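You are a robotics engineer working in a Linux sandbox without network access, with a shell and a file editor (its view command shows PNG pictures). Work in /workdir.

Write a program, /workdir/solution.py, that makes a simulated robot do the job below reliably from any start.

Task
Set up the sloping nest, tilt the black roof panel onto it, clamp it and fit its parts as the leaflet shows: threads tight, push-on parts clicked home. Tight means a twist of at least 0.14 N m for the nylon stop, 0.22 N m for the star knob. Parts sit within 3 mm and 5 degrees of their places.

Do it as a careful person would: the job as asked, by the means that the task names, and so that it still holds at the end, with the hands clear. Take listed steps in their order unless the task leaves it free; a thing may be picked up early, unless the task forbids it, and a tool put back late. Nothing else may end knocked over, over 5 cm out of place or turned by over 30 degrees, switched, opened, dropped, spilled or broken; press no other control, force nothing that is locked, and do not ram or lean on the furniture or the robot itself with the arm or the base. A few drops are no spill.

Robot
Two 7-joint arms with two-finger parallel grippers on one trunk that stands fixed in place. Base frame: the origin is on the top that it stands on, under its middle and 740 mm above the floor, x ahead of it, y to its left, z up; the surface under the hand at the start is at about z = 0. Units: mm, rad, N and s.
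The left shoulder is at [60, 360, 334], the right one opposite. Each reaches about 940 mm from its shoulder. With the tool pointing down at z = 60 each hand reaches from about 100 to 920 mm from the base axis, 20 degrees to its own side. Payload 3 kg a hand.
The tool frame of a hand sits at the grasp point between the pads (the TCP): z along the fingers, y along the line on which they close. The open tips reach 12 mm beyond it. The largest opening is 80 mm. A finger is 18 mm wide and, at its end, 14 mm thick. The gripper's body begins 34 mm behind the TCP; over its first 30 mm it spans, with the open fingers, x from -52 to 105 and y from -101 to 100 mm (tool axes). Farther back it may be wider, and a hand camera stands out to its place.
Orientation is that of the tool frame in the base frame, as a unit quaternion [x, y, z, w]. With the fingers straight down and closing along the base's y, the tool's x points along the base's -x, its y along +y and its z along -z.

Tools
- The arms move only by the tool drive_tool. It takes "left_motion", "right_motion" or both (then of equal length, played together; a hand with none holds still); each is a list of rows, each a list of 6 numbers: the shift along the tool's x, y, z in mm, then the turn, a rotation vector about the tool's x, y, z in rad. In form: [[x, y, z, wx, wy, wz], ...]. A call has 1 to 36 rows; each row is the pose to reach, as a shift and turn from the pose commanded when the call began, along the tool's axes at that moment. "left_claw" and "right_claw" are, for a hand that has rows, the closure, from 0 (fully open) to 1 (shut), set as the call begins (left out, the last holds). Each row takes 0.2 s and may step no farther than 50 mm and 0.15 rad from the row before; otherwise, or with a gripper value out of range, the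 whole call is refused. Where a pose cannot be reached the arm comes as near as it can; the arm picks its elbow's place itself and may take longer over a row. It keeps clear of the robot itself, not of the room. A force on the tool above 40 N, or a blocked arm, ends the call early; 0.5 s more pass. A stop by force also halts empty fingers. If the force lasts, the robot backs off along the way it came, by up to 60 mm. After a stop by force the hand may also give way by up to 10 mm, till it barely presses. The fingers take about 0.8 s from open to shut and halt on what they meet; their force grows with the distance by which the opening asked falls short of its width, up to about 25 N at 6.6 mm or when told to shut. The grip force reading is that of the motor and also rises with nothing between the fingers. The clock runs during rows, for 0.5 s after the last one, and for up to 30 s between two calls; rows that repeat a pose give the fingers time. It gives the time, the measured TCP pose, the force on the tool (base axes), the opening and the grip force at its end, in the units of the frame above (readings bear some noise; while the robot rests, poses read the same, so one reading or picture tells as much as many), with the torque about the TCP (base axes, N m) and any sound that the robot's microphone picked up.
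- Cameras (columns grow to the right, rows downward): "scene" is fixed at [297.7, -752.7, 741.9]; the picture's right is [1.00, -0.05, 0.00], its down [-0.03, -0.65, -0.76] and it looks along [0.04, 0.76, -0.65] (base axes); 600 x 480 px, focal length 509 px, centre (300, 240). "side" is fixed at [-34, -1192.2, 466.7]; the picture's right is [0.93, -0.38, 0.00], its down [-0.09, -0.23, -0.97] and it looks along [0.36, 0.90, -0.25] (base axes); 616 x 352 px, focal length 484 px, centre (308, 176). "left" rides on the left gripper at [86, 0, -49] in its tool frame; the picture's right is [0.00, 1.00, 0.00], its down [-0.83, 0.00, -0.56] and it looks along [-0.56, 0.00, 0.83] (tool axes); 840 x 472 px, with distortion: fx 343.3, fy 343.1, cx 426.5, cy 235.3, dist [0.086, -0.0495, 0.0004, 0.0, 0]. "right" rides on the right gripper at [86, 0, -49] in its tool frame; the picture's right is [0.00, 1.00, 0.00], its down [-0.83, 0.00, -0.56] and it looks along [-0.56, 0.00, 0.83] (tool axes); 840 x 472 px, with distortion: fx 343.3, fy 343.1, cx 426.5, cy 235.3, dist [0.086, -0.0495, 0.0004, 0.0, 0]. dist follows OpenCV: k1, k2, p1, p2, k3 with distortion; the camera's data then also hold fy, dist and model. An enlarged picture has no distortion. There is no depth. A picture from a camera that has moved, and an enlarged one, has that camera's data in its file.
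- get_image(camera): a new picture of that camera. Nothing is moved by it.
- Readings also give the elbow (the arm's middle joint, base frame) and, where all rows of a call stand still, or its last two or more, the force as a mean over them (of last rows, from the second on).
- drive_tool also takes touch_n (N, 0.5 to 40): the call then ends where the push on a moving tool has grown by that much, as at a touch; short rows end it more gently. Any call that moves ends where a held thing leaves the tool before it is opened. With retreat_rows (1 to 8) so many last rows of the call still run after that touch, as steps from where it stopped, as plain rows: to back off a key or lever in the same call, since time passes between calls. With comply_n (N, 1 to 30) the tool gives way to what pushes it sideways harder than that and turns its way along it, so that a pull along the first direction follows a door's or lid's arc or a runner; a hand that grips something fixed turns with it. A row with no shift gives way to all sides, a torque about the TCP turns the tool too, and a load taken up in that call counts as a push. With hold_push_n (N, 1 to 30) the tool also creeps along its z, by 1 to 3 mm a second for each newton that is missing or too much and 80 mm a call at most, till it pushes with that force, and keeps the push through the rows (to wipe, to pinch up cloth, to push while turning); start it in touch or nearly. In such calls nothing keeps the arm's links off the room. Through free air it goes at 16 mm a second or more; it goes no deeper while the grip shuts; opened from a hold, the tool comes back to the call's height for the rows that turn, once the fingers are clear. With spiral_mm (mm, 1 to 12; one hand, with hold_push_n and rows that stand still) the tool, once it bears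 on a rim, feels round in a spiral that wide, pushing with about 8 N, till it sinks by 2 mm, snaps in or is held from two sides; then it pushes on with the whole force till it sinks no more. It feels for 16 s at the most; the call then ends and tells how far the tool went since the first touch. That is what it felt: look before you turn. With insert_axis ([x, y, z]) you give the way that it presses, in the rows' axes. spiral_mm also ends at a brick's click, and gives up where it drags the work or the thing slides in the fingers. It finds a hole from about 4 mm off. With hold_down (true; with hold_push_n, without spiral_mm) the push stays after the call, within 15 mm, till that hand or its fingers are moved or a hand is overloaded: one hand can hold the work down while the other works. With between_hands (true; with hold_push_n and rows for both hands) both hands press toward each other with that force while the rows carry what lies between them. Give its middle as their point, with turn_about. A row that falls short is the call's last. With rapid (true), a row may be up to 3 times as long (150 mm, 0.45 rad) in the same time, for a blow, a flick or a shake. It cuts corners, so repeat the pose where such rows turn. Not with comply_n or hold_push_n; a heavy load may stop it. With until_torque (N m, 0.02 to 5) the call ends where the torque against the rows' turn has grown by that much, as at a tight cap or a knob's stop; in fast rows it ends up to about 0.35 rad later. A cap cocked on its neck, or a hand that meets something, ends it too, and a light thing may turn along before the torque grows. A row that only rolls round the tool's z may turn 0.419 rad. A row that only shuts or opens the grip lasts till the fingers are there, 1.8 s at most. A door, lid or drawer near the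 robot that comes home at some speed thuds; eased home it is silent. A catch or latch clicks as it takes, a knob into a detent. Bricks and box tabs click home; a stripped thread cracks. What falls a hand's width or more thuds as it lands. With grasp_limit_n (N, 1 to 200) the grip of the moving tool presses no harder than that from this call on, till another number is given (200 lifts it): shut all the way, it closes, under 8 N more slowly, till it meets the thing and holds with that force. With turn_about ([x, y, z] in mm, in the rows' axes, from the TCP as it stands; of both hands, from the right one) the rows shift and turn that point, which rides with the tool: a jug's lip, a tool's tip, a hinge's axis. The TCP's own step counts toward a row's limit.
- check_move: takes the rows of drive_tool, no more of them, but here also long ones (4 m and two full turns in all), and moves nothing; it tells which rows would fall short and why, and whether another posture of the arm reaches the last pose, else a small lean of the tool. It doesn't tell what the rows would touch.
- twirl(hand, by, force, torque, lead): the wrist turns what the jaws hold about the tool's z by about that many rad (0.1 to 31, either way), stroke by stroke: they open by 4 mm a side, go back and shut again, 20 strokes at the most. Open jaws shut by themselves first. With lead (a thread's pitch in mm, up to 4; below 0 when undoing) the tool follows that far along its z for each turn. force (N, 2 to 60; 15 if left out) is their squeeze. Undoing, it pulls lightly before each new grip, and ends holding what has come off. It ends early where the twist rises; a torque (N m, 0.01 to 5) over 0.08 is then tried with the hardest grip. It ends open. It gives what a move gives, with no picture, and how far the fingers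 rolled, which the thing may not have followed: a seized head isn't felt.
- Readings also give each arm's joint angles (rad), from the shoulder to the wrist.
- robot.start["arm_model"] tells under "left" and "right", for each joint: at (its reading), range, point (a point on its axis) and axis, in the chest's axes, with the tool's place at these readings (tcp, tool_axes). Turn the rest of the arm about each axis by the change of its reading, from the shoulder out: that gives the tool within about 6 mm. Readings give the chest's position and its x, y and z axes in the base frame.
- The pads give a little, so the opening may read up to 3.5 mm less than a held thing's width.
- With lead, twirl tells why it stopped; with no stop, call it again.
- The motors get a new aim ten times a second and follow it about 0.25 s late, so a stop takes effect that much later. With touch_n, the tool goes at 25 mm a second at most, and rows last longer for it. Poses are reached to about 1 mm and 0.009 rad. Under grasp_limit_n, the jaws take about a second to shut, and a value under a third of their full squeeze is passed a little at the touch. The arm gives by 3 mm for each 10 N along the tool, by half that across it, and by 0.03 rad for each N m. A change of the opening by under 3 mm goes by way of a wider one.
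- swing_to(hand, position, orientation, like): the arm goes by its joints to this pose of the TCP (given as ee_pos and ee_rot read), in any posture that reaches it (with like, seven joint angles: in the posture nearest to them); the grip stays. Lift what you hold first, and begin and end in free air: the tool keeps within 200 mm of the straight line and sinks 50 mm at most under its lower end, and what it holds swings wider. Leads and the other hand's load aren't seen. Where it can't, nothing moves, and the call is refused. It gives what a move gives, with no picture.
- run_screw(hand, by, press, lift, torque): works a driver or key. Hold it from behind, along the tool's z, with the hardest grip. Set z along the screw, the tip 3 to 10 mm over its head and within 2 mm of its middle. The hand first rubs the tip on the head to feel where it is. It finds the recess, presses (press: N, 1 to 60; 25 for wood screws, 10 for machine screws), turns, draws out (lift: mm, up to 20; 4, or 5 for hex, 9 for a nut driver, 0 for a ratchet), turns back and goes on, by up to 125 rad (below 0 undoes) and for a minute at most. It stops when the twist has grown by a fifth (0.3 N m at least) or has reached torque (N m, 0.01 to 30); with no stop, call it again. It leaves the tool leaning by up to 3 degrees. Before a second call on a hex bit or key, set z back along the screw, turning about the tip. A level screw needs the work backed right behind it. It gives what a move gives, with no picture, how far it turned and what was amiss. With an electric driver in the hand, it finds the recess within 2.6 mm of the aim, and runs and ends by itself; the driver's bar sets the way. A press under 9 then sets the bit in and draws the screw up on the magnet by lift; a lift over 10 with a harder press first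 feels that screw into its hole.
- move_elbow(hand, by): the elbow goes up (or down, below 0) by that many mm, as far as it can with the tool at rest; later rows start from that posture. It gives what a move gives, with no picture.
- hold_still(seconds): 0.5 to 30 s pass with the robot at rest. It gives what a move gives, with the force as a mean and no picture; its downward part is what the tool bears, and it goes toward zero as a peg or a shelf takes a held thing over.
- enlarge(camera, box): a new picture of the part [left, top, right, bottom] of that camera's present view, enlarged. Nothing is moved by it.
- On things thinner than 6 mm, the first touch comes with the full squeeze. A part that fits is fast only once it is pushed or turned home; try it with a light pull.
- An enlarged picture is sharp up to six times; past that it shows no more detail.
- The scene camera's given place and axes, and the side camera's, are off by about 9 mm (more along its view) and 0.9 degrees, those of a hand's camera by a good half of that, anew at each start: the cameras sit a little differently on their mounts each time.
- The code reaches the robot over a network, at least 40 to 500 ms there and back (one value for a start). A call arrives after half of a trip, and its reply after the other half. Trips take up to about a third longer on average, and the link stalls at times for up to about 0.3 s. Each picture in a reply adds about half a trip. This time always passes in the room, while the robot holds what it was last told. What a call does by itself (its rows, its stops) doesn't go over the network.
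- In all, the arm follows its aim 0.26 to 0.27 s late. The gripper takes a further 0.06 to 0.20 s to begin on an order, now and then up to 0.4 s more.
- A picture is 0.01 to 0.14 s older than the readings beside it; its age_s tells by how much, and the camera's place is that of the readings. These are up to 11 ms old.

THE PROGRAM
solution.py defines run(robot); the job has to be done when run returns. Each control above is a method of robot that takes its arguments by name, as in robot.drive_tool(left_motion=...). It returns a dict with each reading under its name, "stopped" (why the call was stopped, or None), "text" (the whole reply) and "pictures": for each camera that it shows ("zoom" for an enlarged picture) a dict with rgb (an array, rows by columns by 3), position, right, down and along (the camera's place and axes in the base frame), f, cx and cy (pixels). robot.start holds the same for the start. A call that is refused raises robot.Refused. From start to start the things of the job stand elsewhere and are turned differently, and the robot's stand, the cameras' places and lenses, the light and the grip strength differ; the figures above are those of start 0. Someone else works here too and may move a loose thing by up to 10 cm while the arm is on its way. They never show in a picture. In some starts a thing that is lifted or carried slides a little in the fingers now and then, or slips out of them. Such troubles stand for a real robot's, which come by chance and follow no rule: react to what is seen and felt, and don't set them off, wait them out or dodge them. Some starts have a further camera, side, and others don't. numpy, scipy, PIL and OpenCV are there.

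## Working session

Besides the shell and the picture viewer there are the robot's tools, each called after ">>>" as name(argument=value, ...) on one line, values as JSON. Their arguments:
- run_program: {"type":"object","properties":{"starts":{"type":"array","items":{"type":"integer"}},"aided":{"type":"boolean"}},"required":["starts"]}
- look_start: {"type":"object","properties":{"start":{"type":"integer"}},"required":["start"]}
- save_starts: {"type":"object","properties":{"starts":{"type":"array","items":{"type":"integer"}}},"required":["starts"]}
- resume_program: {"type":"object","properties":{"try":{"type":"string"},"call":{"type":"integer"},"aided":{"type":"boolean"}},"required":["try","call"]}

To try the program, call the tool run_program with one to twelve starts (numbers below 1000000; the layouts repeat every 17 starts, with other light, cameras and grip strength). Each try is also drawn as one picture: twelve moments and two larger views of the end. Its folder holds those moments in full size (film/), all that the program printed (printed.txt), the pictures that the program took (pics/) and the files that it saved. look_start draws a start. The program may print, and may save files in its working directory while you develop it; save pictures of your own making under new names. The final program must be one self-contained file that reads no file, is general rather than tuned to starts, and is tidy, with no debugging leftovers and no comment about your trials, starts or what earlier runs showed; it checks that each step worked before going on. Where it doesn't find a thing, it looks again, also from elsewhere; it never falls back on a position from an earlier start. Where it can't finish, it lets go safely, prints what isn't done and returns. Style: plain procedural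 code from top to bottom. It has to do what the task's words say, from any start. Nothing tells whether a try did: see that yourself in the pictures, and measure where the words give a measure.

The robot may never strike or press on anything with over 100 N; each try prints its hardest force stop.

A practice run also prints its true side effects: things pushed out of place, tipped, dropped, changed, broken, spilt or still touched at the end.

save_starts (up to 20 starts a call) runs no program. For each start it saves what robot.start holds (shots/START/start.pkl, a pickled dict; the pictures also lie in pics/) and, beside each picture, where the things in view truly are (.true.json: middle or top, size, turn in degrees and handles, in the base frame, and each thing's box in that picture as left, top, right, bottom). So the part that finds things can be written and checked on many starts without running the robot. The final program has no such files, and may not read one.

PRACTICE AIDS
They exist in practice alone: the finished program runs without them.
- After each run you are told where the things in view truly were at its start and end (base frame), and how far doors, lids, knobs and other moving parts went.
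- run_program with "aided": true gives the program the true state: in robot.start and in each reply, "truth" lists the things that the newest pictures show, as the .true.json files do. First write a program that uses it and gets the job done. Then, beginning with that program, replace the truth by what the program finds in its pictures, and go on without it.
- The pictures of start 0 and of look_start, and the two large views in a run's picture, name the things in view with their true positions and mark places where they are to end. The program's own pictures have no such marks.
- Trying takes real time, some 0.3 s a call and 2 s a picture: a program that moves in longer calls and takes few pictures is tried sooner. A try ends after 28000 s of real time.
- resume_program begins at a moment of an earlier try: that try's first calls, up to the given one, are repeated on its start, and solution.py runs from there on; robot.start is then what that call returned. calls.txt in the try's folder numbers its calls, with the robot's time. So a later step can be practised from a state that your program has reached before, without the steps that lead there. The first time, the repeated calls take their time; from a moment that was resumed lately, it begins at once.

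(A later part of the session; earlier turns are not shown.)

```bash
cd /workdir && cat src/6_handling.py src/8_init.py src/t_all.py src/debug.py; cat dev/off.py dev/t6.py
```

```text
# ---------------------------------------------------------------- planning a grasp

HOVER = 70  # how far short of a part or its place the hand stops to look
SPARE = 12  # how much wider than a part the fingers open


def back(pose, distance):
    """A tool pose drawn back along the fingers."""
    return pose @ shift(0, 0, -distance)


def approaches(hand, goals, hovers, width, ignored=None):
    """For ways in from hovering poses to goals: the posture to hover in, and the way's cost (inf if barred)."""
    goals, hovers, around = np.array(goals), np.array(hovers), surroundings(ignored)
    postures, slack = best_postures(hand, hovers)
    finals, final_slack = solve(hand, goals, postures)
    others = parked(other(hand), wrist_of(goals))
    room = np.minimum(arm_gaps(hand, postures, others, around), arm_gaps(hand, finals, others, around))
    slack, costs = np.minimum(slack, final_slack), np.full(len(goals), np.inf)
    for i in np.flatnonzero((slack > 0.06) & (room > 20)):
        gap = 20
        for share in (0, 0.25, 0.6, 1):
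            if gap > 5:
                gap = min(gap, hand_gap(goals[i] + share * (hovers[i] - goals[i]), width, around, tips=3))
        if gap > 5:
            costs[i] = (10 / gap + 30 / min(room[i], 60) + 0.15 / min(slack[i], 0.5)
                        + 0.05 * np.abs(postures[i] - joints(hand)).max())
    return postures, costs


def grasp_on(kind, yaw=0, tilt=0, high=False):
    """The tool's pose in the frame of a part that it holds."""
    rise = KINDS[kind]["rise"] if high else min(abs(tilt) / 7, 3)
    return shift(*KINDS[kind]["grip"]) @ shift(0, 0, rise) @ turn("z", 90 + yaw) @ turn("y", 180 + tilt)


def taking(hand, part, grasps):
    goals = [part["pose"] @ grasp for grasp in grasps]
    return approaches(hand, goals, [back(goal, HOVER) for goal in goals], KINDS[part["kind"]]["width"] + SPARE, part)


def placing(hand, kind, places, grasps, ignored=None):
    above = shift(0, 0, KINDS[kind]["entry"] + 15)
    return approaches(hand, [place @ grasp for place, grasp in zip(places, grasps)],
                      [shift(0, 0, 35) @ place @ above @ grasp for place, grasp in zip(places, grasps)],
                      KINDS[kind]["width"] + SPARE, ignored)


def plan_direct(parts, place):
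    """The best way to take one of some parts and bring it to a place: cost, part, hand, grasp and posture."""
    kind, best = parts[0]["kind"], (np.inf,)
    alike = KINDS[kind]["alike"]
    yaws = sorted({(yaw + flip) % 360 for yaw in alike for flip in (0, 180)})
    tilts = (0,) if KINDS[kind]["fastening"] == "thread" else (0, -15, 15, -30, 30)
    for tilt, high, hand in product(tilts, (False, True), HANDS):
        extra = abs(tilt) / 30 + 0.4 * high + effort(hand, place[:3, 3]) / 1000
        if best[0] < extra + 2.9:
            continue
        grasps = [grasp_on(kind, yaw, tilt, high) for yaw in yaws]
        ends = placing(hand, kind, [place] * len(yaws), grasps)[1]
        ends = np.array([min(ends[yaws.index((yaw + step) % 360)] for step in alike) for yaw in yaws])
        for part in parts:
            if part["pose"][2, 2] > 0.7 and ends.min() < np.inf:
                postures, costs = taking(hand, part, grasps)
                i = np.argmin(costs + ends)
                best = min(best, (costs[i] + ends[i] + extra, part, hand, grasps[i], postures[i]), key=lambda plan: plan[0])
    return best


# ---------------------------------------------------------------- taking and carrying a part

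def forget(part):
    job["loose"] = [known for known in job["loose"] if known is not part]


def confirm(part, picture):
    """Corrects a loose part's pose from a near picture; tells whether it is still there."""
    form, screens = KINDS[part["kind"]]["shape"], screens_at(middle_of(part), part)
    pivot = shift(*middle_of(part))
    spin = 0 if KINDS[part["kind"]]["alike"] is ROUND and abs(part["pose"][2, 2]) > 0.99 else 12
    poses = [pivot @ turn("z", angle) @ inv(pivot) @ part["pose"] for angle in range(-spin, spin + 1, 3)]
    guesses = likely_poses(form, poses, grid((1, 0, 0), 8, (0, 1, 0), 8, 0.8), picture, 0.8, 2, screens)
    pose, match = fit_part(part["kind"], guesses + [part["pose"]], [picture], (3, 3, 0.02, 0.02, 0.02, spin / 2 + 0.01),
                           np.eye(4), screens)
    if match > 0.45:
        part["pose"] = pose
    return match > 0.45


def holds(hand, width):
    return width - 4 < opening(hand) < width + 4


def pick(part, hand, grasp, posture, width):
    """Takes a loose part and lifts it; tells whether it is in the hand. Either way it is no longer listed."""
    park(other(hand))
    if not travel(hand, posture):
        return False
    set_fingers(hand, width + SPARE)
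    there = confirm(part, photograph(hand))
    forget(part)
    if not there:
        return False
    goal = part["pose"] @ grasp
    reach(hand, back(goal, 36))
    if not drive(hand, goal, 5, touch_n=6)["stopped"] and reach(hand, goal, 0.5):
        set_fingers(hand, 0)
        if not holds(hand, width):
            set_fingers(hand, opening(hand) + SPARE)
    gripped = job["readings"][hand + "_grip_force"] > 8
    drive(hand, shift(0, 0, 4) @ back(goal, HOVER), 12)
    return gripped and holds(hand, width)


def load_box(kind, held):
    points = moved(held, KINDS[kind]["shape"]["cloud"])
    return np.c_[points.min(0), points.max(0)].ravel()


def in_hand(hand, kind, expected):
    """A held part's pose in the tool's frame as the hand's camera shows it, or None."""
    form, now = KINDS[kind]["shape"], tool(hand)
    picture = photograph(hand, moved(now @ expected, form["cloud"]))
    poses = [now @ turn("y", tilt) @ expected for tilt in range(-24, 25, 4)]
    guesses = likely_poses(form, poses, grid(now[:3, 0], 12, now[:3, 2], 12, 0.75), picture, 0.6, 3)
    pose, match = fit_part(kind, guesses + [now @ expected], [picture], (2, 0.5, 2, 0.5, 4, 0.5), now, [])
    return inv(now) @ pose if match > 0.4 else None


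def carry(hand, kind, held, place):
    """Brings a held part over its place; gives the place turned as the part will go in, or None."""
    places = [place @ turn("z", step) for step in KINDS[kind]["alike"]]
    postures, merit = approaches(hand, [option @ inv(held) for option in places], KINDS[kind]["width"] + SPARE)
    if len(places) == 2:
        merit -= [apart(option, tool(hand) @ held)[1] / 90 for option in places]
    for i in np.argsort(-merit)[:3]:
        if merit[i] > -np.inf and travel(hand, postures[i], load_box(kind, held)):
            return places[i]
    return None


# ---------------------------------------------------------------- fitting a part

def height_over(place, pose):
    return (inv(place) @ pose)[2, 3]


def insert(hand, kind, place, held):
    """Lowers a held part into its place and pushes it home."""
    spec, axis = KINDS[kind], (-held[:3, 2]).tolist()
    reach(hand, place @ shift(0, 0, spec["entry"] + 3) @ inv(held), 0.4)
    job["heard"] = []
    drive(hand, place @ shift(0, 0, -2) @ inv(held), 2, touch_n=4)
    log('   h touch', height_over(place, tool(hand) @ held), (inv(place) @ tool(hand) @ held)[:2, 3])
    if spec["fastening"] or height_over(place, tool(hand) @ held) > 1.5:
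        stay(hand, 8, hold_push_n=10, insert_axis=axis)
        log('   h push', height_over(place, tool(hand) @ held))
    if spec["fastening"] == "snap" and not job["heard"]:
        stay(hand, 8, hold_push_n=22, insert_axis=axis)
        log('   h push2', height_over(place, tool(hand) @ held))
    if height_over(place, tool(hand) @ held) > (7 if spec["fastening"] == "thread" else 2):
        stay(hand, 4, hold_push_n=20, spiral_mm=4, insert_axis=axis)
        log('   h spiral', height_over(place, tool(hand) @ held), (inv(place) @ tool(hand) @ held)[:2, 3])
    if spec["fastening"] == "thread":
        for _ in range(4):
            reply = command("twirl", hand=hand, by=31, force=20, torque=spec["torque"], lead=1.5)
            log('   h twirl', height_over(place, tool(hand) @ held), reply["text"][-400:])
            if "rose to the torque" in reply["text"]:
                break


def seated(hand, kind, place):
    """Where a picture shows a part at its place, and how well."""
    form = KINDS[kind]["shape"]
    picture, screens = photograph(hand, moved(place, form["cloud"])), screens_at(place[:3, 3])
    spins = range(0, 60, 6) if kind == "star knob" else (0,)
    guesses = likely_poses(form, [place @ turn("z", spin) for spin in spins], np.outer(np.arange(-1, 12, 0.5), place[:3, 2]),
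                           picture, 0.8, 2, screens)
    pose, match = fit_part(kind, guesses, [picture], (0.5, 0.5, 3, 1, 1, 3), place, screens)
    log('   seated', kind, _show(inv(place) @ pose) if match else None, match)
    print(kind, _show(inv(place) @ pose) if match else None, round(match, 2), job["heard"])
    return pose, match


def fit(kind, place):
    for _ in range(4):
        if not any(part["kind"] == kind for part in job["loose"]):
            survey()
        plans = [(plan_direct(part, place), part) for part in job["loose"] if part["kind"] == kind]
        plan, part = max(plans, key=lambda entry: entry[0][0])
        if plan[0] == -np.inf:
            raise RuntimeError("no plan for " + kind)
        _, hand, grasp, posture = plan
        if not pick(part, hand, grasp, posture, KINDS[kind]["width"]):
            print('pick failed', kind)
            continue
        turned = carry(hand, kind, inv(grasp), place)
        if not holds(hand, KINDS[kind]["width"]):
            print('lost', kind)
            continue
        held = in_hand(hand, kind, inv(grasp))
        log('   in hand', _show(grasp @ held) if held is not None else None)
        insert(hand, kind, turned, inv(grasp) if held is None else held)
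        set_fingers(hand, KINDS[kind]["width"] + SPARE)
        drive(hand, back(tool(hand), 50), 12)
        seated(hand, kind, turned)
        drive(hand, back(tool(hand), 30))
        job["fitted"].append(dict(kind=kind, pose=turned))
        return


# ---------------------------------------------------------------- the panel

PANEL_PLACE = shift(-0.7, 0, 27.8)
# One finger on the motor's dowel and one on the high edge: the firm hold that is nearest to the panel's middle.
PANEL_GRASP = shift(44, 19, 6.3) @ turn("y", 6) @ turn("z", -90) @ DOWN @ shift(0, 30.5, -12)
PANEL_WIDTH = 61


def view_panel():
    """Measures the panel's pose from two sides."""
    middle = job["panel"][:3, 3]
    pictures = [look_down(middle, 290, (-110, y)) for y in (70, -70)]
    pictures = [picture for picture in pictures if picture]
    pose, support = fit_panel([job["panel"]], pictures, (5, 5, 5, 2, 2, 2))
    print('panel', _show(inv(job["nest"]) @ pose), round(support, 2))
    job["panel"] = pose


def place_panel():
    hand, place = "left", job["nest"] @ PANEL_PLACE
    park("right")
    options = []
    for grasp in (PANEL_GRASP, PANEL_GRASP @ turn("z", 180)):
        posture, slack = best_postures(hand, [back(job["panel"] @ grasp, HOVER)])
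        final, final_slack = solve(hand, [place @ grasp], posture)
        log('   panel option', posture, slack, final, final_slack)
        options.append((min(slack[0], final_slack[0]), grasp, posture[0]))
    _, grasp, posture = max(options, key=lambda option: option[0])
    travel(hand, posture)
    set_fingers(hand, PANEL_WIDTH + 10)
    start, support = fit_panel([job["panel"]], [photograph(hand)], (2, 2, 1, 0.3, 0.3, 1))
    reach(hand, back(start @ grasp, 15), 0.4)
    drive(hand, back(start @ grasp, -2), 1.5, touch_n=2.5)
    log('   panel touch', _show(inv(start @ grasp) @ tool(hand)))
    set_fingers(hand, 0)
    job["panel"] = None
    drive(hand, shift(0, 0, 15) @ start @ grasp, 3)
    aside = job["nest"] @ shift(3, 400, 80)
    drive(hand, frame(start[:3, :3], (*aside[:2, 3], 110)) @ grasp, 10)
    drive(hand, aside @ grasp, 18)
    drive(hand, job["nest"] @ shift(3, 0, 80) @ grasp, 14)
    pose, support = fit_panel([tool(hand) @ inv(grasp)], [photograph(hand, moved(tool(hand) @ inv(grasp), PANEL["cloud"]))], (2, 2, 2, 2, 2, 2))
    log('   panel in hand', _show(grasp @ inv(tool(hand)) @ pose), support)
    grasp = inv(pose) @ tool(hand)
    reach(hand, place @ shift(3, 0, 36) @ grasp, 0.4)
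    drive(hand, place @ shift(2.5, 0, 4) @ grasp, 3, touch_n=5)
    drive(hand, place @ shift(0.3, 0, 2) @ grasp, 1, touch_n=5)
    drive(hand, place @ shift(0, 0, -3) @ grasp, 1, touch_n=6)
    log('   panel down', _show(inv(place) @ tool(hand) @ inv(grasp)))
    set_fingers(hand, PANEL_WIDTH + 10)
    drive(hand, back(tool(hand), HOVER), 12)
    job["panel"] = place
    view_panel()


def begin(robot):
    start = robot.start
    job.clear()
    job.update(robot=robot, readings=start, heard=[], nest=None, panel=None, loose=[], fitted=[], grey={},
               arm={hand: read_arm(start, hand) for hand in HANDS},
               mount_error={hand: np.eye(4) for hand in HANDS})
    job["mount"] = {hand: inv(tool(hand)) @ camera_pose(start["pictures"][hand]) for hand in HANDS}


TRACE=['fit_part_','fit_panel','plan_direct','confirm','discover']
TRACE.remove('fit_part_')
def run(robot):
    begin(robot); find_nest(); calibrate(); find_panel(); survey()
    print('missing',missing())
    for kind,place in NEST_STEPS: fit(kind,job['nest']@place)
    place_panel()
    for kind,place in CLAMP_STEPS: fit(kind,job['nest']@place)
    view_panel()
    for kind,place in PANEL_STEPS: fit(kind,job['panel']@place)
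    view_panel()
    for hand in HANDS: park(hand)

# ---- development logging
import pickle, sys, time
np.set_printoptions(precision=2, suppress=True, linewidth=200)
_log = open('log.txt', 'w'); _n = [0, 0]
def log(*a): print(*a, file=_log, flush=True)
def _stack():
    f = sys._getframe(2); names = []
    while f and f.f_code.co_name != 'run':
        if not f.f_code.co_name.startswith(('<', '_')): names.append(f.f_code.co_name)
        f = f.f_back
    return '/'.join(names[:4][::-1])
_command, _photograph = command, photograph
def command(name, **a):
    hand = a.get('hand') or ('left' if 'left_motion' in a else 'right')
    _n[1] += 1
    try: r = _command(name, **a)
    except Exception as e:
        log(_n[1], _stack(), name, 'REFUSED', e, np.array(a.get('position', 0)), np.array(a.get('like', 0))); raise
    ex = [l[:110] for l in r['text'].split('\n') if not l.startswith(('time_s', 'left_', 'right_', 'chest', 'left j', 'right j', 'stops so', 'head pan'))]
    T = tool(hand)
    log(_n[1], r['time_s'], _stack(), hand[0], {k: (round(v, 2) if isinstance(v, float) else v) for k, v in a.items() if not isinstance(v, (list, str))} or '', T[:3, 3], 'F', (T[:3, :3].T @ r[hand + '_contact_force']).round(1), 'M', T[:3, :3].T @ r[hand + '_wrist_torque'], 'w', r[hand + '_width'], r[hand + '_grip_force'], ex or '')
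    return r
def photograph(hand, *a):
    p = _photograph(hand, *a); _n[0] += 1; _n[1] += 1
    d = {k: v for k, v in p.items() if k not in ('tone', 'fingers', 'rgb')}
    d['png'] = cv2.imencode('.png', p['rgb'])[1]; d['stack'] = _stack(); d['call'] = _n[1]
    d['job'] = {k: v for k, v in job.items() if k not in ('robot', 'readings')}
    d['job']['readings'] = {k: v for k, v in job['readings'].items() if k != 'pictures'}
    pickle.dump(d, open('p%03d.pkl' % _n[0], 'wb')); log(_n[1], 'PIC', _n[0], _stack())
    return p
def _show(v):
    if isinstance(v, np.ndarray) and v.shape == (4, 4):
        return '<%s %s>' % (v[:3, 3].round(1), Rotation.from_matrix(v[:3, :3]).as_euler('xyz', degrees=True).round(1))
    if isinstance(v, dict): return '{%s %s}' % (v.get('kind', ''), _show(v['pose'])) if 'pose' in v else '{..}'
    if isinstance(v, (list, tuple)): return '(' + ', '.join(_show(x) for x in v[:6]) + ')'
    return str(round(v, 2) if isinstance(v, float) else v)
def _trace(name):
    f = globals()[name]
    def _g(*a, **k):
        t = time.process_time(); r = f(*a, **k); log('  =', name, _show(r), '%.1fs' % (time.process_time() - t)); return r
    globals()[name] = _g
import warnings; warnings.filterwarnings('ignore', message='Gimbal')
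for _name in TRACE: _trace(_name)
"""offline helpers: exec the src files, load saved pictures"""
import glob,pickle,os,sys,re,json
import numpy as np, cv2
np.set_printoptions(precision=2,suppress=True,linewidth=200)
import warnings; warnings.filterwarnings('ignore', message='Gimbal')
for _f in sorted(glob.glob('/workdir/src/[0-9]_*.py')):
    exec(compile(open(_f).read(),_f,'exec'))
def rundir(s):
    return s if os.path.isdir(s) else sorted(glob.glob('/workdir/runs/*'+s))[-1]
def pic(run,n,state=False):
    d=pickle.load(open('%s/p%03d.pkl'%(rundir(run),n),'rb'))
    d['rgb']=cv2.imdecode(d.pop('png'),1); d['n']=n
    if state: job.clear(); job.update(d['job'])
    return develop(d)
def npics(run): return len(glob.glob(rundir(run)+'/p???.pkl'))
def show(v):
    return '<%s %s>' % (v[:3, 3].round(1), Rotation.from_matrix(v[:3, :3]).as_euler('xyz', degrees=True).round(1))
def draw(p,items=(),text='',up=1):
    im=p['rgb'][:,:,::-1].copy()
    if up!=1: im=cv2.resize(im,None,fx=up,fy=up,interpolation=cv2.INTER_CUBIC)
    for it in items:
        form,pose=it[:2]
        i,px,_=visible_edges(p,form,pose)
        for u,v in (px+0.5)*up-0.5: im[int(round(v)),int(round(u))]=(255,0,255) if len(it)<4 else it[3]
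        if len(it)>2 and len(px): cv2.putText(im,it[2],tuple(int(x*up) for x in px.max(0)),0,0.4,(0,255,255),1)
    cv2.putText(im,str(p.get('n',''))+' '+text,(5,15),0,0.5,(0,255,255),1)
    return im
def montage(ims,cols,scale,out='/workdir/v/a.png'):
    ims=[cv2.resize(im,None,fx=scale,fy=scale,interpolation=cv2.INTER_AREA if scale<1 else cv2.INTER_CUBIC) if scale!=1 else im for im in ims]
    h=max(i.shape[0] for i in ims); w=max(i.shape[1] for i in ims)
    ims=[np.pad(i,((0,h-i.shape[0]),(0,w-i.shape[1]),(0,0))) for i in ims]
    while len(ims)%cols: ims.append(ims[0]*0)
    cv2.imwrite(out,np.vstack([np.hstack(ims[i:i+cols]) for i in range(0,len(ims),cols)]))
def truth(start):
    out={}
    for f in glob.glob('/workdir/shots/%d/pics/*.true.json'%(start%17)):
        for t in json.load(open(f))['things']: out[(t['name'],tuple(t['centre']))]=t
    return list(out.values())
if __name__=='__main__':
    run,cols,scale=sys.argv[1],int(sys.argv[2]),float(sys.argv[3])
    montage([draw(p,text=p['stack'][-50:]) for p in (pic(run,int(n)) for n in sys.argv[4:])],cols,scale)
exec(open('/workdir/dev/off.py').read().split("if __name__")[0])
import time
def parkq(hand):
    arm=job['arm'][hand]; return np.array([0.9 * np.sign(arm["point"][0, 1]) * arm["axis"][0, 2], -0.35, 0, 2.2, 0, 1.3, -0.8])
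base=pickle.load(open('/workdir/dev/job2.pkl','rb'))
def world(s):
    f='/workdir/dev/job%d.pkl'%s
    if os.path.exists(f): job.update(pickle.load(open(f,'rb')))
    else:
        job.update(base); T=truth(s); c=[t for t in T if 'panel' in t['name']][0]['centre']
        job['nest']=shift(c[0]+35,c[1]-355,0)@NEST_RISE; job['panel']=shift(c[0],c[1],35)@turn('z',90)
        job['loose']=[dict(kind=t['name'],pose=shift(*t['centre'][:2],0)@turn('z',t['yaw']+{'clamp bar':-90,'star knob':30}.get(t['name'],0))) for t in T if t['name'] in KINDS]
    job['fitted']=[]
    for h in HANDS: job['readings'][h+'_joint angles']=parked(h,(900,0,0))[0]
#MAIN
for s in map(int,sys.argv[1:]):
    world(s)
    out=[]; t0=time.time()
    for steps in (NEST_STEPS,CLAMP_STEPS,PANEL_STEPS):
        if steps is CLAMP_STEPS: job['panel']=job['nest']@PANEL_PLACE
        for kind,place in steps:
            place=(job['panel'] if steps is PANEL_STEPS else job['nest'])@place
            parts=[p for p in job['loose'] if p['kind']==kind]
            if parts:
                plan=plan_direct(parts,place); part=plan[1] if plan[0]<np.inf else parts[0]; forget(part)
                out.append('%s %s%.1f%s'%(kind.split()[-1][:3],plan[2][0].upper(),plan[0],'t%.0f'%lean(plan[3],DOWN) if lean(plan[3],DOWN)>1 else '') if plan[0]<np.inf else '%s NONE%s%s'%(kind,part['pose'][:2,3].round(),[placing(h,kind,[place]*24,[grasp_on(kind,y) for y in ROUND])[1].min().round(1).item() for h in HANDS]))
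            job['fitted'].append(dict(kind=kind,pose=place))
    print(s,job['nest'][:2,3].round(),' '.join(out),'%.0fs'%(time.time()-t0))
```

```bash
cd /workdir && cat src/t_x.py && cat runs/012_start1/printed.txt | head -60; ls shots | head -30; ls shots/1/pics
```

```text
TRACE=[]
import re
def run(robot):
    begin(robot); find_nest(); job['nest']=shift(380,200,0)@NEST_RISE; job['panel']=shift(345,555,35)@turn('z',90)
    h='right'
    for kind,place in (('nylon stop',shift(-117.7,70,5.8)),('star knob',shift(0,176,49.1))):
        place=job['nest']@place
        goal=place@grasp_on(kind,60)
        q,sl=best_postures(h,[goal])
        make_room(h,goal)
        pre=shift(110,-40,70)@goal
        print(travel(h,solve(h,[pre],q)[0][0]),joints(h)); set_fingers(h,44)
        f=parked('left',wrist_of(goal))[0]
        for d1,q2 in ((0,-0.2),(0,-0.6),(0,0),(0.4,-0.2),(-0.4,-0.2),(-0.8,-0.2),(-1.5,-0.2)):
            p=f+(d1,0,-d1,0,0,0,0); p[1]=q2; p[3]=1.7
            swing('left',p); out=[]
            for g in (goal,back(goal,30),goal@turn('z',60),goal@turn('z',-60),shift(-40,20,0)@goal):
                r=robot.check_move(right_motion=[to_row(inv(tool(h))@g).tolist()])
                m=re.search(r'short by ([\d.]+)',r['text']); out.append(float(m.group(1)) if m else 0)
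            print(kind,joints('left')[:3],out)
        print([l for l in r['text'].split('\n') if 'short' in l])
True [ 1.14  0.5   0.02  1.88 -0.81  0.71 -0.84]
nylon stop [ 0.74 -0.23 -1.97] [0, 11.0, 4.0, 9.0, 46.0]
nylon stop [ 0.81 -0.58 -2.06] [0, 6.0, 4.0, 9.0, 43.0]
nylon stop [ 0.71  0.   -1.96] [0, 16.0, 4.0, 10.0, 51.0]
nylon stop [ 1.09 -0.22 -2.33] [0, 14.0, 4.0, 9.0, 56.0]
nylon stop [ 0.4  -0.22 -1.64] [7.0, 30.0, 9.0, 9.0, 63.0]
nylon stop [ 0.01 -0.2  -1.25] [48.0, 61.0, 49.0, 49.0, 95.0]
nylon stop [-0.7  -0.2  -0.55] [98.0, 102.0, 97.0, 97.0, 140.0]
['right hand would fall short: row 1 (row 1: the arm would meet the other arm; short by 140.0 mm and 0.0 rad; no clear posture reaches the last pose from here; it does with the tool turned by [0.227, 0.454, 0.14] rad about the base axes)']
True [ 1.12  0.8   0.04  1.18 -0.6   1.02 -1.19]
star knob [-0.09 -0.2  -1.16] [0, 23.0, 0, 0, 55.0]
star knob [-0.1  -0.6  -1.16] [0, 11.0, 0, 0, 44.0]
star knob [-0.12  0.   -1.13] [11.0, 46.0, 13.0, 12.0, 66.0]
star knob [ 0.3  -0.2  -1.55] [0, 0, 0, 0, 22.0]
star knob [-0.49 -0.2  -0.76] [45.0, 58.0, 46.0, 46.0, 110.0]
star knob [-0.86 -0.2  -0.38] [68.0, 81.0, 72.0, 72.0, 121.0]
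star knob [-1.63 -0.2   0.37] [45.0, 58.0, 46.0, 46.0, 99.0]
['right hand would fall short: row 1 (row 1: the arm would meet the other arm; short by 99.0 mm and 0.0 rad; no clear posture reaches the last pose from here; it does with the tool turned by [0.227, 0.454, 0.14] rad about the base axes)']
0
1
10
11
12
13
14
15
16
2
3
4
5
6
7
8
9
000_left.json
000_left.png
000_left.true.json
000_right.json
000_right.png
000_right.true.json
000_scene.json
000_scene.png
000_scene.true.json
000_side.json
000_side.png
000_side.true.json
```

View /workdir/start0/pics/000_scene.png

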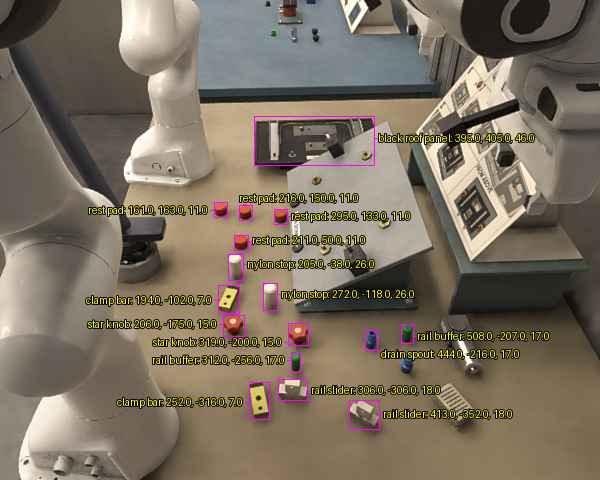

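```bash
cd /workdir && grep -l twirl runs/*/calls.txt; for f in $(grep -l twirl runs/*/calls.txt); do d=$(dirname $f); grep -n -B2 -A1 twirl $f | cut -c1-250; grep -n -i -B2 -A3 "twirl\|rolled" $d/printed.txt | cut -c1-420 | head -40; done; python dev/t6.py 0 2 5 11 16
```

```text
runs/005_start0/calls.txt
96-96 104.3 s enlarge
97-97 105.9 s drive_tool
98:98 166.6 s twirl
99:99 200.7 s twirl
100-100 201.0 s enlarge
--
116-116 224.9 s drive_tool
117-117 230.2 s drive_tool
118:118 292.4 s twirl
119:119 316.6 s twirl
120-120 316.7 s enlarge
76-touch 105.9 d [ -0.17   0.9  -12.23] [ 0.11  0.09 -0.03] F [-0.25 -0.3  -0.43] M [ 0.04 -0.03  0.  ] w 23.5 25.0 ["stopped in row 5 (right hand): the force on the tool changed by as much as was asked; the commanded pose now lies on the row's line, as far along as the tool got"]
77-   105.9 d [-0.17  0.9  -9.23] [ 0.11  0.09 -0.03] F [-0.25 -0.3  -0.43] M [ 0.04 -0.03  0.  ] w 23.5 25.0 ["stopped in row 5 (right hand): the force on the tool changed by as much as was asked; the commanded pose now lies on the row's line, as far along as the tool got"]
78:twirl 166.6 d [-0.1  -0.1  -5.92] [ -0.13   0.01 -19.63] F [0.77 0.8  0.94] M [ 0.01 -0.03 -0.  ] w 36.5 0.0 ['fingers rolled: 15.359', 'strokes: 6']
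79:twirl 200.7 d [-0.08 -0.1  -5.47] [ -0.01  -0.06 142.29] F [-0.27 -0.8  -0.07] M [0. 0. 0.] w 37.4 0.1 ['fingers rolled: 3.63', 'strokes: 4', 'stopped: the twist at the wrist rose to the torque asked for']
80-go 205.7 d [-1.47  0.5  12.12] [-0.04 -0.14 22.58] F [0.06 0.5  0.31] M [-0.01  0.02  0.  ] w 37.4 0.1 ['right hand out of reach, approached as far as the arm can: row 18 (row 18: joint 7 at its end (1 is at the shoulder); short by 4.0 mm and 0.157 rad)']
81---- stop 1
82-swing right [ 272. -118.  240.] err [ 0.2 -0.2 -0.2] [-0.11  0.23  0.23] q [ 0.66 -0.6   0.22  2.89  0.16  0.85  0.73] dq 0.019 fk [-0.2 -0.  -0.5] None 6.7
--
92-   224.9 d [ 0.3  -0.4  -9.62] [-0.05  0.09  0.25] F [0.09 0.4  0.76] M [ 0.01  0.04 -0.  ] w 23.4 24.9 ["stopped in row 4 (right hand): the force on the tool changed by as much as was asked; the commanded pose now lies on the row's line, as far along as the tool got"]
93-spiral 230.2 d [ 0.59 -0.2  -5.51] [-0.03 -0.02 -0.11] F [ 0.2   0.7  -0.46] M [-0.01 -0.01  0.02] w 23.4 25.0 ['the right tool went since the first touch: [0.1, 0.0, 0.0]', 'stopped in row 8 (right hand): it sank and bears again, or is held from two sides; the commanded pose is now the measured one']
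94:twirl 292.4 d [-0.27 -0.1  -2.01] [-0.32 -0.49 70.57] F [-0.16  0.2   0.32] M [ 0.01 -0.01  0.  ] w 37.8 0.0 ['fingers rolled: 16.93', 'strokes: 6']
95:twirl 316.6 d [-0.34 -0.1  -0.93] [  0.27  -0.43 -62.28] F [-1.54  0.4  -0.27] M [ 0.01 -0.02 -0.  ] w 37.3 0.0 ['fingers rolled: 1.501', 'strokes: 3', 'stopped: the twist at the wrist rose to the torque asked for']
96-go 319.2 d [-0.15  0.5  -1.  ] [ 0.06 -0.13  0.22] F [-0.84 -0.9   0.14] M [-0.02  0.01  0.  ] w 37.3 0.1 []
97-swing right [ 350 -350  350] err [-0.2  0.  -0.3] [ 0.11 -0.11  0.  ] q [-0.06 -0.87  0.08  2.76  0.07  1.25 -0.03] dq 0.006 fk [-0.   0.5  0.2] None 3.0
98---- panel
0 [430.  50.] pad R3.9 pad R3.8 pad R4.0 pad R4.4t15 sto R4.1 sto L3.6 bar R5.5t15 clamp bar NONE[ 252. -316.][1.6, 2.2] star knob NONE[ 319. -200.][inf, 1.4] kno L3.6 buf R4.7t15 buf L3.9 sli R4.4t15 sli L3.9 spo R5.3t15 16s
2 [430.  50.] pad R3.9 pad R4.5 pad R4.7t15 pad R5.2 sto R3.8 sto L3.6 bar L6.0t15 bar L6.4t30 star knob NONE[221. -99.][inf, 1.4] kno L3.6 buf R4.5t15 buf L5.0t15 sli R4.6t15 sli L3.9 spo R6.5t30 spo R6.8t30 mot R6.0t30 box R4.1 27s
5 [430.  50.] pad R4.5t15 pad R4.9t15 pad R4.0 pad R5.1 sto R3.7 sto L3.6 clamp bar NONE[ 228. -324.][inf, 1.6] clamp bar NONE[ 297. -109.][1.6, 2.2] star knob NONE[ 294. -190.][inf, 1.4] kno L4.1 buf R4.4t15 buf R5.0t30 sli R4.3 sli L3.9 spo L5.3t15 spo R5.3t15 mot R4.2 box R4.1 27s
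11 [430.  50.] pad R4.0 pad R4.2t15 pad R4.9t30 pad R4.9t30 sto L5.3 nylon stop NONE[ 346. -168.][1.5, 1.6] bar L6.3t15 clamp bar NONE[ 251. -326.][1.6, 2.2] star knob NONE[ 307. -322.][inf, 1.4] kno L4.1 buf R4.5t15 buf L4.2 sli R4.3 sli L4.5t15 spo R4.6 spo L5.3t15 mot R6.5t30 box R4.2 26s
16 [430.  50.] pad R3.9 pad R4.0 pad R4.4t15 pad R4.7t30 sto R4.2 sto L3.6 bar L6.4t30 bar L4.8t15 star knob NONE[ 268. -121.][inf, 1.4] kno L4.4 buf R4.2t15 buf R5.0t30 sli R4.7t15 sli L3.9 spo R5.4t15 18s
```

```bash
cd /workdir && sed -n 1,75p runs/005_start0/printed.txt | cut -c1-330 | grep -v "^swing" | head -60; grep -n "def go" -A14 dev/*.py | head -50
```

```text
--- pad 0
go 5.8 d [-2.4  2.5 -1.8] [0.11 0.11 0.11] F [-0.5  0.2 -0.4] M [-0.01  0.   -0.01] w 43.7 0.1 []
go 7.2 d [ 0.   0.2 -0.5] [ 0.23 -0.34  0.  ] F [-1.  -0.7 -4.6] M [ 0.41  0.02 -0.03] w 43.7 0.0 []
fix 8.0 d [ 0.4 -0.3 -0.4] [0.34 0.   0.  ] F [-0.1 -0.3 -5.4] M [ 0.45 -0.01 -0.07] w 43.7 0.0 []
claw 9.7 d [ 0.4 -0.1 -0.5] [ 0.23 -0.23 -0.11] F [-1.3 -0.7 -7.8] M [ 0.44  0.02 -0.02] w 27.2 24.9 []
lift 11.4 d [ 0.3 -3.7  2.8] [-0.8   0.46  0.  ] F [-0.6 -0.6 -0.1] M [ 0.01 -0.02  0.  ] w 27.2 25.6 []
go 14.5 d [ 1.26 -0.7   0.67] [-0.08  0.2   0.14] F [-0.37  0.   -0.25] M [ 0.   -0.02 -0.04] w 27.2 25.2 []
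fix 15.3 d [-0.56 -0.1   0.1 ] [-0.08  0.2   0.14] F [-0.17 -0.5   0.91] M [ 0.    0.   -0.01] w 27.2 25.1 []
fix 16.1 d [-0.53 -0.1  -0.03] [-0.08  0.2   0.14] F [ 0.57 -0.3   0.59] M [0.01 0.   0.02] w 27.2 24.8 []
fix 16.9 d [ 0.34  0.3  -0.53] [ 0.41 -0.27 -0.23] F [ 0.36 -0.5   0.02] M [ 0.   -0.04  0.  ] w 27.2 25.0 []
touch 18.6 d [  0.03   0.2  -12.08] [ 0.22 -0.27 -0.06] F [0.39 0.   0.47] M [ 0.   -0.05  0.  ] w 27.2 25.2 ["stopped in row 5 (right hand): the force on the tool changed by as much as was asked; the commanded pose now lies on the row's line, as far along as the tool got"]
   18.6 d [ 0.03  0.2  -9.08] [ 0.22 -0.27 -0.06] F [0.39 0.   0.47] M [ 0.   -0.05  0.  ] w 27.2 25.2 ["stopped in row 5 (right hand): the force on the tool changed by as much as was asked; the commanded pose now lies on the row's line, as far along as the tool got"]
push 20.8 d [ 0.31  0.   -1.39] [ 0.25 -0.16  0.05] F [ 1.63 -5.3  -9.37] M [ 0.02  0.04 -0.02] w 27.2 25.1 ['heard: snap']
push 23.0 d [ 0.2   0.1  -0.98] [ 0.14 -0.38  0.08] F [  4.16 -11.5  -23.99] M [ 0.15  0.03 -0.  ] w 27.2 25.1 []
claw 25.1 d [ 0.2   0.   -0.98] [ 0.   -0.38  0.  ] F [-0.78 -0.4   0.45] M [ 0.   -0.01  0.  ] w 44.2 0.1 []
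go 26.5 d [-0.76  1.2  11.17] [0.03 0.09 0.11] F [-0.71  0.5   0.18] M [ 0.03 -0.01  0.02] w 44.2 0.0 []
--- pad 1
go 29.9 d [ 0.3 -0.7 -1.9] [0.46 0.   0.11] F [-0.2  0.3 -0.6] M [-0.02 -0.02  0.02] w 44.2 0.0 []
go 31.2 d [0.8 0.7 1.3] [ 0.    0.   -0.34] F [-0.6  0.4  0.1] M [-0.05  0.   -0.02] w 44.2 0.2 []
fix 32.0 d [-0.3 -0.5  0.1] [0.   0.   0.11] F [-0.5  0.   0.6] M [-0.01 -0.02  0.  ] w 44.2 0.1 []
claw 33.7 d [-0.2 -0.5  0.3] [0.   0.   0.11] F [ 0.1 -0.7 -0.3] M [-0.01 -0.01 -0.02] w 27.4 25.3 []
lift 35.7 d [-0.8 -0.2  0.5] [0.11 0.   0.11] F [-0.9 -0.2  0.5] M [ 0.    0.   -0.04] w 27.5 25.0 []
go 38.9 d [-0.88 -0.2   2.02] [-0.17 -0.27 -0.19] F [ 0.27 -0.8   0.07] M [-0.   -0.01 -0.01] w 27.5 24.5 []
fix 39.7 d [ 0.68 -0.1  -0.27] [0.06 0.2  0.22] F [-0.48  0.6   0.16] M [0.01 0.03 0.03] w 27.5 25.3 []
touch 41.5 d [  0.68   0.4  -11.07] [0.06 0.2  0.22] F [ 0.21 -1.1  -1.04] M [-0.01  0.04 -0.03] w 27.5 24.9 ["stopped in row 6 (right hand): the force on the tool changed by as much as was asked; the commanded pose now lies on the row's line, as far along as the tool got"]
   41.5 d [ 0.68  0.4  -8.07] [0.06 0.2  0.22] F [ 0.21 -1.1  -1.04] M [-0.01  0.04 -0.03] w 27.5 24.9 ["stopped in row 6 (right hand): the force on the tool changed by as much as was asked; the commanded pose now lies on the row's line, as far along as the tool got"]
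push 43.7 d [ 1.35 -0.1  -0.72] [0.   0.09 0.  ] F [ 3.35 -2.4  -9.79] M [ 0.06  0.02 -0.02] w 27.5 24.4 ['heard: snap']
push 45.9 d [ 1.35 -0.1  -0.72] [-0.14 -0.02 -0.08] F [  5.13  -5.2  -22.71] M [ 0.04  0.08 -0.  ] w 27.5 25.1 []
claw 47.5 d [ 1.4  -0.2  -0.63] [-0.11 -0.02  0.03] F [ 0.77 -0.1   0.13] M [-0.   -0.02 -0.02] w 44.3 0.0 []
go 48.9 d [0.33 1.5  7.31] [-0.11 -0.02  0.03] F [ 0.12  0.9  -0.19] M [ 0.02  0.   -0.02] w 44.3 0.0 []
--- pad 2
refused right [161. 163. 217.] [ 1.24  0.11  0.14  2.25 -0.02  0.78  0.35] it found no way there; nothing moved
go 51.8 d [ 0.15 -4.94  0.7 ] [-0.07  0.35 -0.1 ] F [-0.22  0.01  0.7 ] M [0. 0. 0.] w 44.3 0.1 []
go 53.2 d [-0.01  2.78 -0.1 ] [ 0.17 -0.3   0.1 ] F [ 0.72  0.05 -0.9 ] M [ 0.   -0.01  0.  ] w 44.3 0.0 []
fix 54.0 d [ 0.09  0.76 -0.1 ] [-0.17  0.3   0.16] F [-0.03 -0.45  0.6 ] M [-0.01 -0.01  0.  ] w 44.3 0.1 []
claw 55.3 d [-0.01  0.58  0.1 ] [-0.17  0.3   0.16] F [ 0.2  -0.46  1.  ] M [ 0.03 -0.02 -0.01] w 27.3 25.3 []
lift 57.2 d [ 0.66 -0.26  0.9 ] [ 0.04  0.16 -0.  ] F [0.3  0.52 0.  ] M [0.01 0.01 0.02] w 27.3 24.9 []
refused right [324. 160. 180.] [-0.59 -1.31  1.7   2.15  1.14  0.86  0.57] it found no way there; nothing moved
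go 60.1 d [-0.15  0.8   0.79] [-0.41 -0.27  0.23] F [ 0.97 -0.5   0.48] M [-0.    0.    0.01] w 27.3 25.3 []
fix 60.9 d [ 0.18  0.   -0.44] [ 0.11 -0.27 -0.03] F [ 0.24 -0.1   0.21] M [ 0.02 -0.01 -0.  ] w 27.3 24.9 []
touch 62.5 d [  1.25  -0.3  -11.98] [ 0.05  0.2  -0.25] F [1.09 0.5  0.29] M [-0.02  0.03  0.  ] w 27.3 25.3 ["stopped in row 5 (right hand): the force on the tool changed by as much as was asked; the commanded pose now lies on the row's line, as far along as the tool got"]
   62.5 d [ 1.25 -0.3  -8.98] [ 0.05  0.2  -0.25] F [1.09 0.5  0.29] M [-0.02  0.03  0.  ] w 27.3 25.3 ["stopped in row 5 (right hand): the force on the tool changed by as much as was asked; the commanded pose now lies on the row's line, as far along as the tool got"]
spiral 65.1 d [ 2.29  0.   -0.57] [-0.03  0.34 -0.11] F [ 1.9  -0.6   0.29] M [0.04 0.   0.03] w 27.3 24.8 ['the right tool went since the first touch: [3.3, -0.2, -6.4]', 'heard: snap', 'stopped in row 8 (right hand): it sank and bears again, or is held from two sides; the commanded pose is now the measured one']
claw 66.3 d [ 2.12  0.   -0.47] [-0.03  0.34 -0.11] F [-0.08  0.5  -0.53] M [-0.03 -0.02  0.03] w 44.1 0.1 []
go 67.6 d [ 1.67 -0.6   2.15] [ 0.08  0.34 -0.14] F [0.54 0.5  0.73] M [ 0.   -0.01  0.01] w 44.1 0.1 []
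--- pad 3
go 71.3 d [-1.2 -1.  -1.3] [0.11 0.   0.  ] F [-0.2  0.   1. ] M [-0.02 -0.01  0.02] w 44.1 0.0 []
go 72.7 d [-1.2  1.4  0.2] [ 0.   -0.11  0.11] F [-3.7  1.1 -3.9] M [ 0.07  0.04 -0.03] w 44.1 0.1 []
fix 73.5 d [-0.8  0.4  0. ] [ 0.11  0.23 -0.23] F [-6.9  2.4 -2. ] M [ 0.14  0.24 -0.18] w 44.1 0.0 []
claw 75.5 d [-0.8  0.6 -0.1] [-0.34  0.11 -0.34] F [-7.6  1.  -3.3] M [ 0.12  0.24 -0.15] w 27.2 24.8 []
lift 77.3 d [ 4.4 -1.3  2.1] [ 0.11 -0.11  0.11] F [-0.2 -0.3  0.8] M [-0.04 -0.01  0.01] w 27.2 24.6 []
go 81.8 d [-1.82 -0.5  -1.02] [ 0.   -0.27  0.  ] F [ 0.93  0.4  -0.19] M [-0.03  0.04  0.02] w 27.2 25.2 []
fix 82.6 d [0.24 0.5  0.33] [ 0.   -0.27  0.  ] F [-0.14 -0.4  -0.04] M [0.03 0.   0.01] w 27.2 25.1 []
touch 84.0 d [  0.26   0.4  -13.83] [ 0.11 -0.27 -0.03] F [ 0.47 -2.   -2.58] M [0.01 0.01 0.  ] w 27.2 24.8 ["stopped in row 3 (right hand): the force on the tool changed by as much as was asked; the commanded pose now lies on the row's line, as far along as the tool got"]
   84.0 d [  0.26   0.4  -10.83] [ 0.11 -0.27 -0.03] F [ 0.47 -2.   -2.58] M [0.01 0.01 0.  ] w 27.2 24.8 ["stopped in row 3 (right hand): the force on the tool changed by as much as was asked; the commanded pose now lies on the row's line, as far along as the tool got"]
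spiral 89.0 d [ 3.07 -0.2  -0.56] [ 0.36 -0.13  0.02] F [ 0.01  0.5  -0.58] M [ 0.   -0.01  0.01] w 27.2 25.2 ['the right tool went since the first touch: [2.8, -0.6, -10.2]', 'stopped in row 8 (right hand): it sank and bears again, or is held from two sides; the commanded pose is now the measured one']
claw 90.2 d [ 3.12 -0.2  -0.47] [ 0.36 -0.13  0.02] F [0.25 0.9  0.43] M [ 0.01 -0.04  0.03] w 43.9 0.1 []
go 91.7 d [-0.29  1.2   0.62] [-0.14 -0.02 -0.08] F [ 1.04 -1.1  -0.6 ] M [ 0.03 -0.05  0.02] w 43.9 0.0 []
--- stop 0
go 95.8 d [-1.3 -1.7  1.5] [0.23 0.23 0.34] F [-0.6  0.7  0.2] M [-0.01  0.02  0.  ] w 40.0 0.0 []
dev/exp.py:12:def go(robot,hand,T,tag='go',step=40,hold=0,**kw):
dev/exp.py-13-    d=inv(cur(hand))@T; x=np.r_[d[:3,3],Rot.from_matrix(d[:3,:3]).as_rotvec()]
dev/exp.py-14-    n=int(max(1,np.ceil(np.linalg.norm(x[:3])/step),np.ceil(np.linalg.norm(x[3:])/(0.14*step/45))))
dev/exp.py-15-    n=min(n,36-hold)
dev/exp.py-16-    rows=[[float(v) for v in x*min(1,(i+1)/n)] for i in range(n+hold)]
dev/exp.py-17-    note(robot.drive_tool(**{hand+'_motion':rows},**kw)); rep(tag,hand,T)
dev/exp.py-18-def rel(robot,hand,rows,ref,tag,**kw):
dev/exp.py-19-    note(robot.drive_tool(**{hand+'_motion':rows},**kw)); rep(tag,hand,ref)
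dev/exp.py-20-Z=[[0]*6]
dev/exp.py-21-def claw(robot,hand,w,ref,**kw): rel(robot,hand,Z,ref,'claw',**{hand+'_claw':1-w/80},**kw)
dev/exp.py-22-def sw(robot,hand,T): return swing(robot,hand,T[:3,3],T[:3,:3])
dev/exp.py-23-def snap(robot,hand,name,box=(216,236,636,472)):
dev/exp.py-24-    r=robot.enlarge(camera=hand,box=list(box)); r['state']=S['r']; save(name,r)
dev/exp.py-25-def pick(robot,hand,x,y,z,yaw,w,name):
dev/exp.py-26-    G=frame(rz(yaw)@DOWN,[x,y,z])
```

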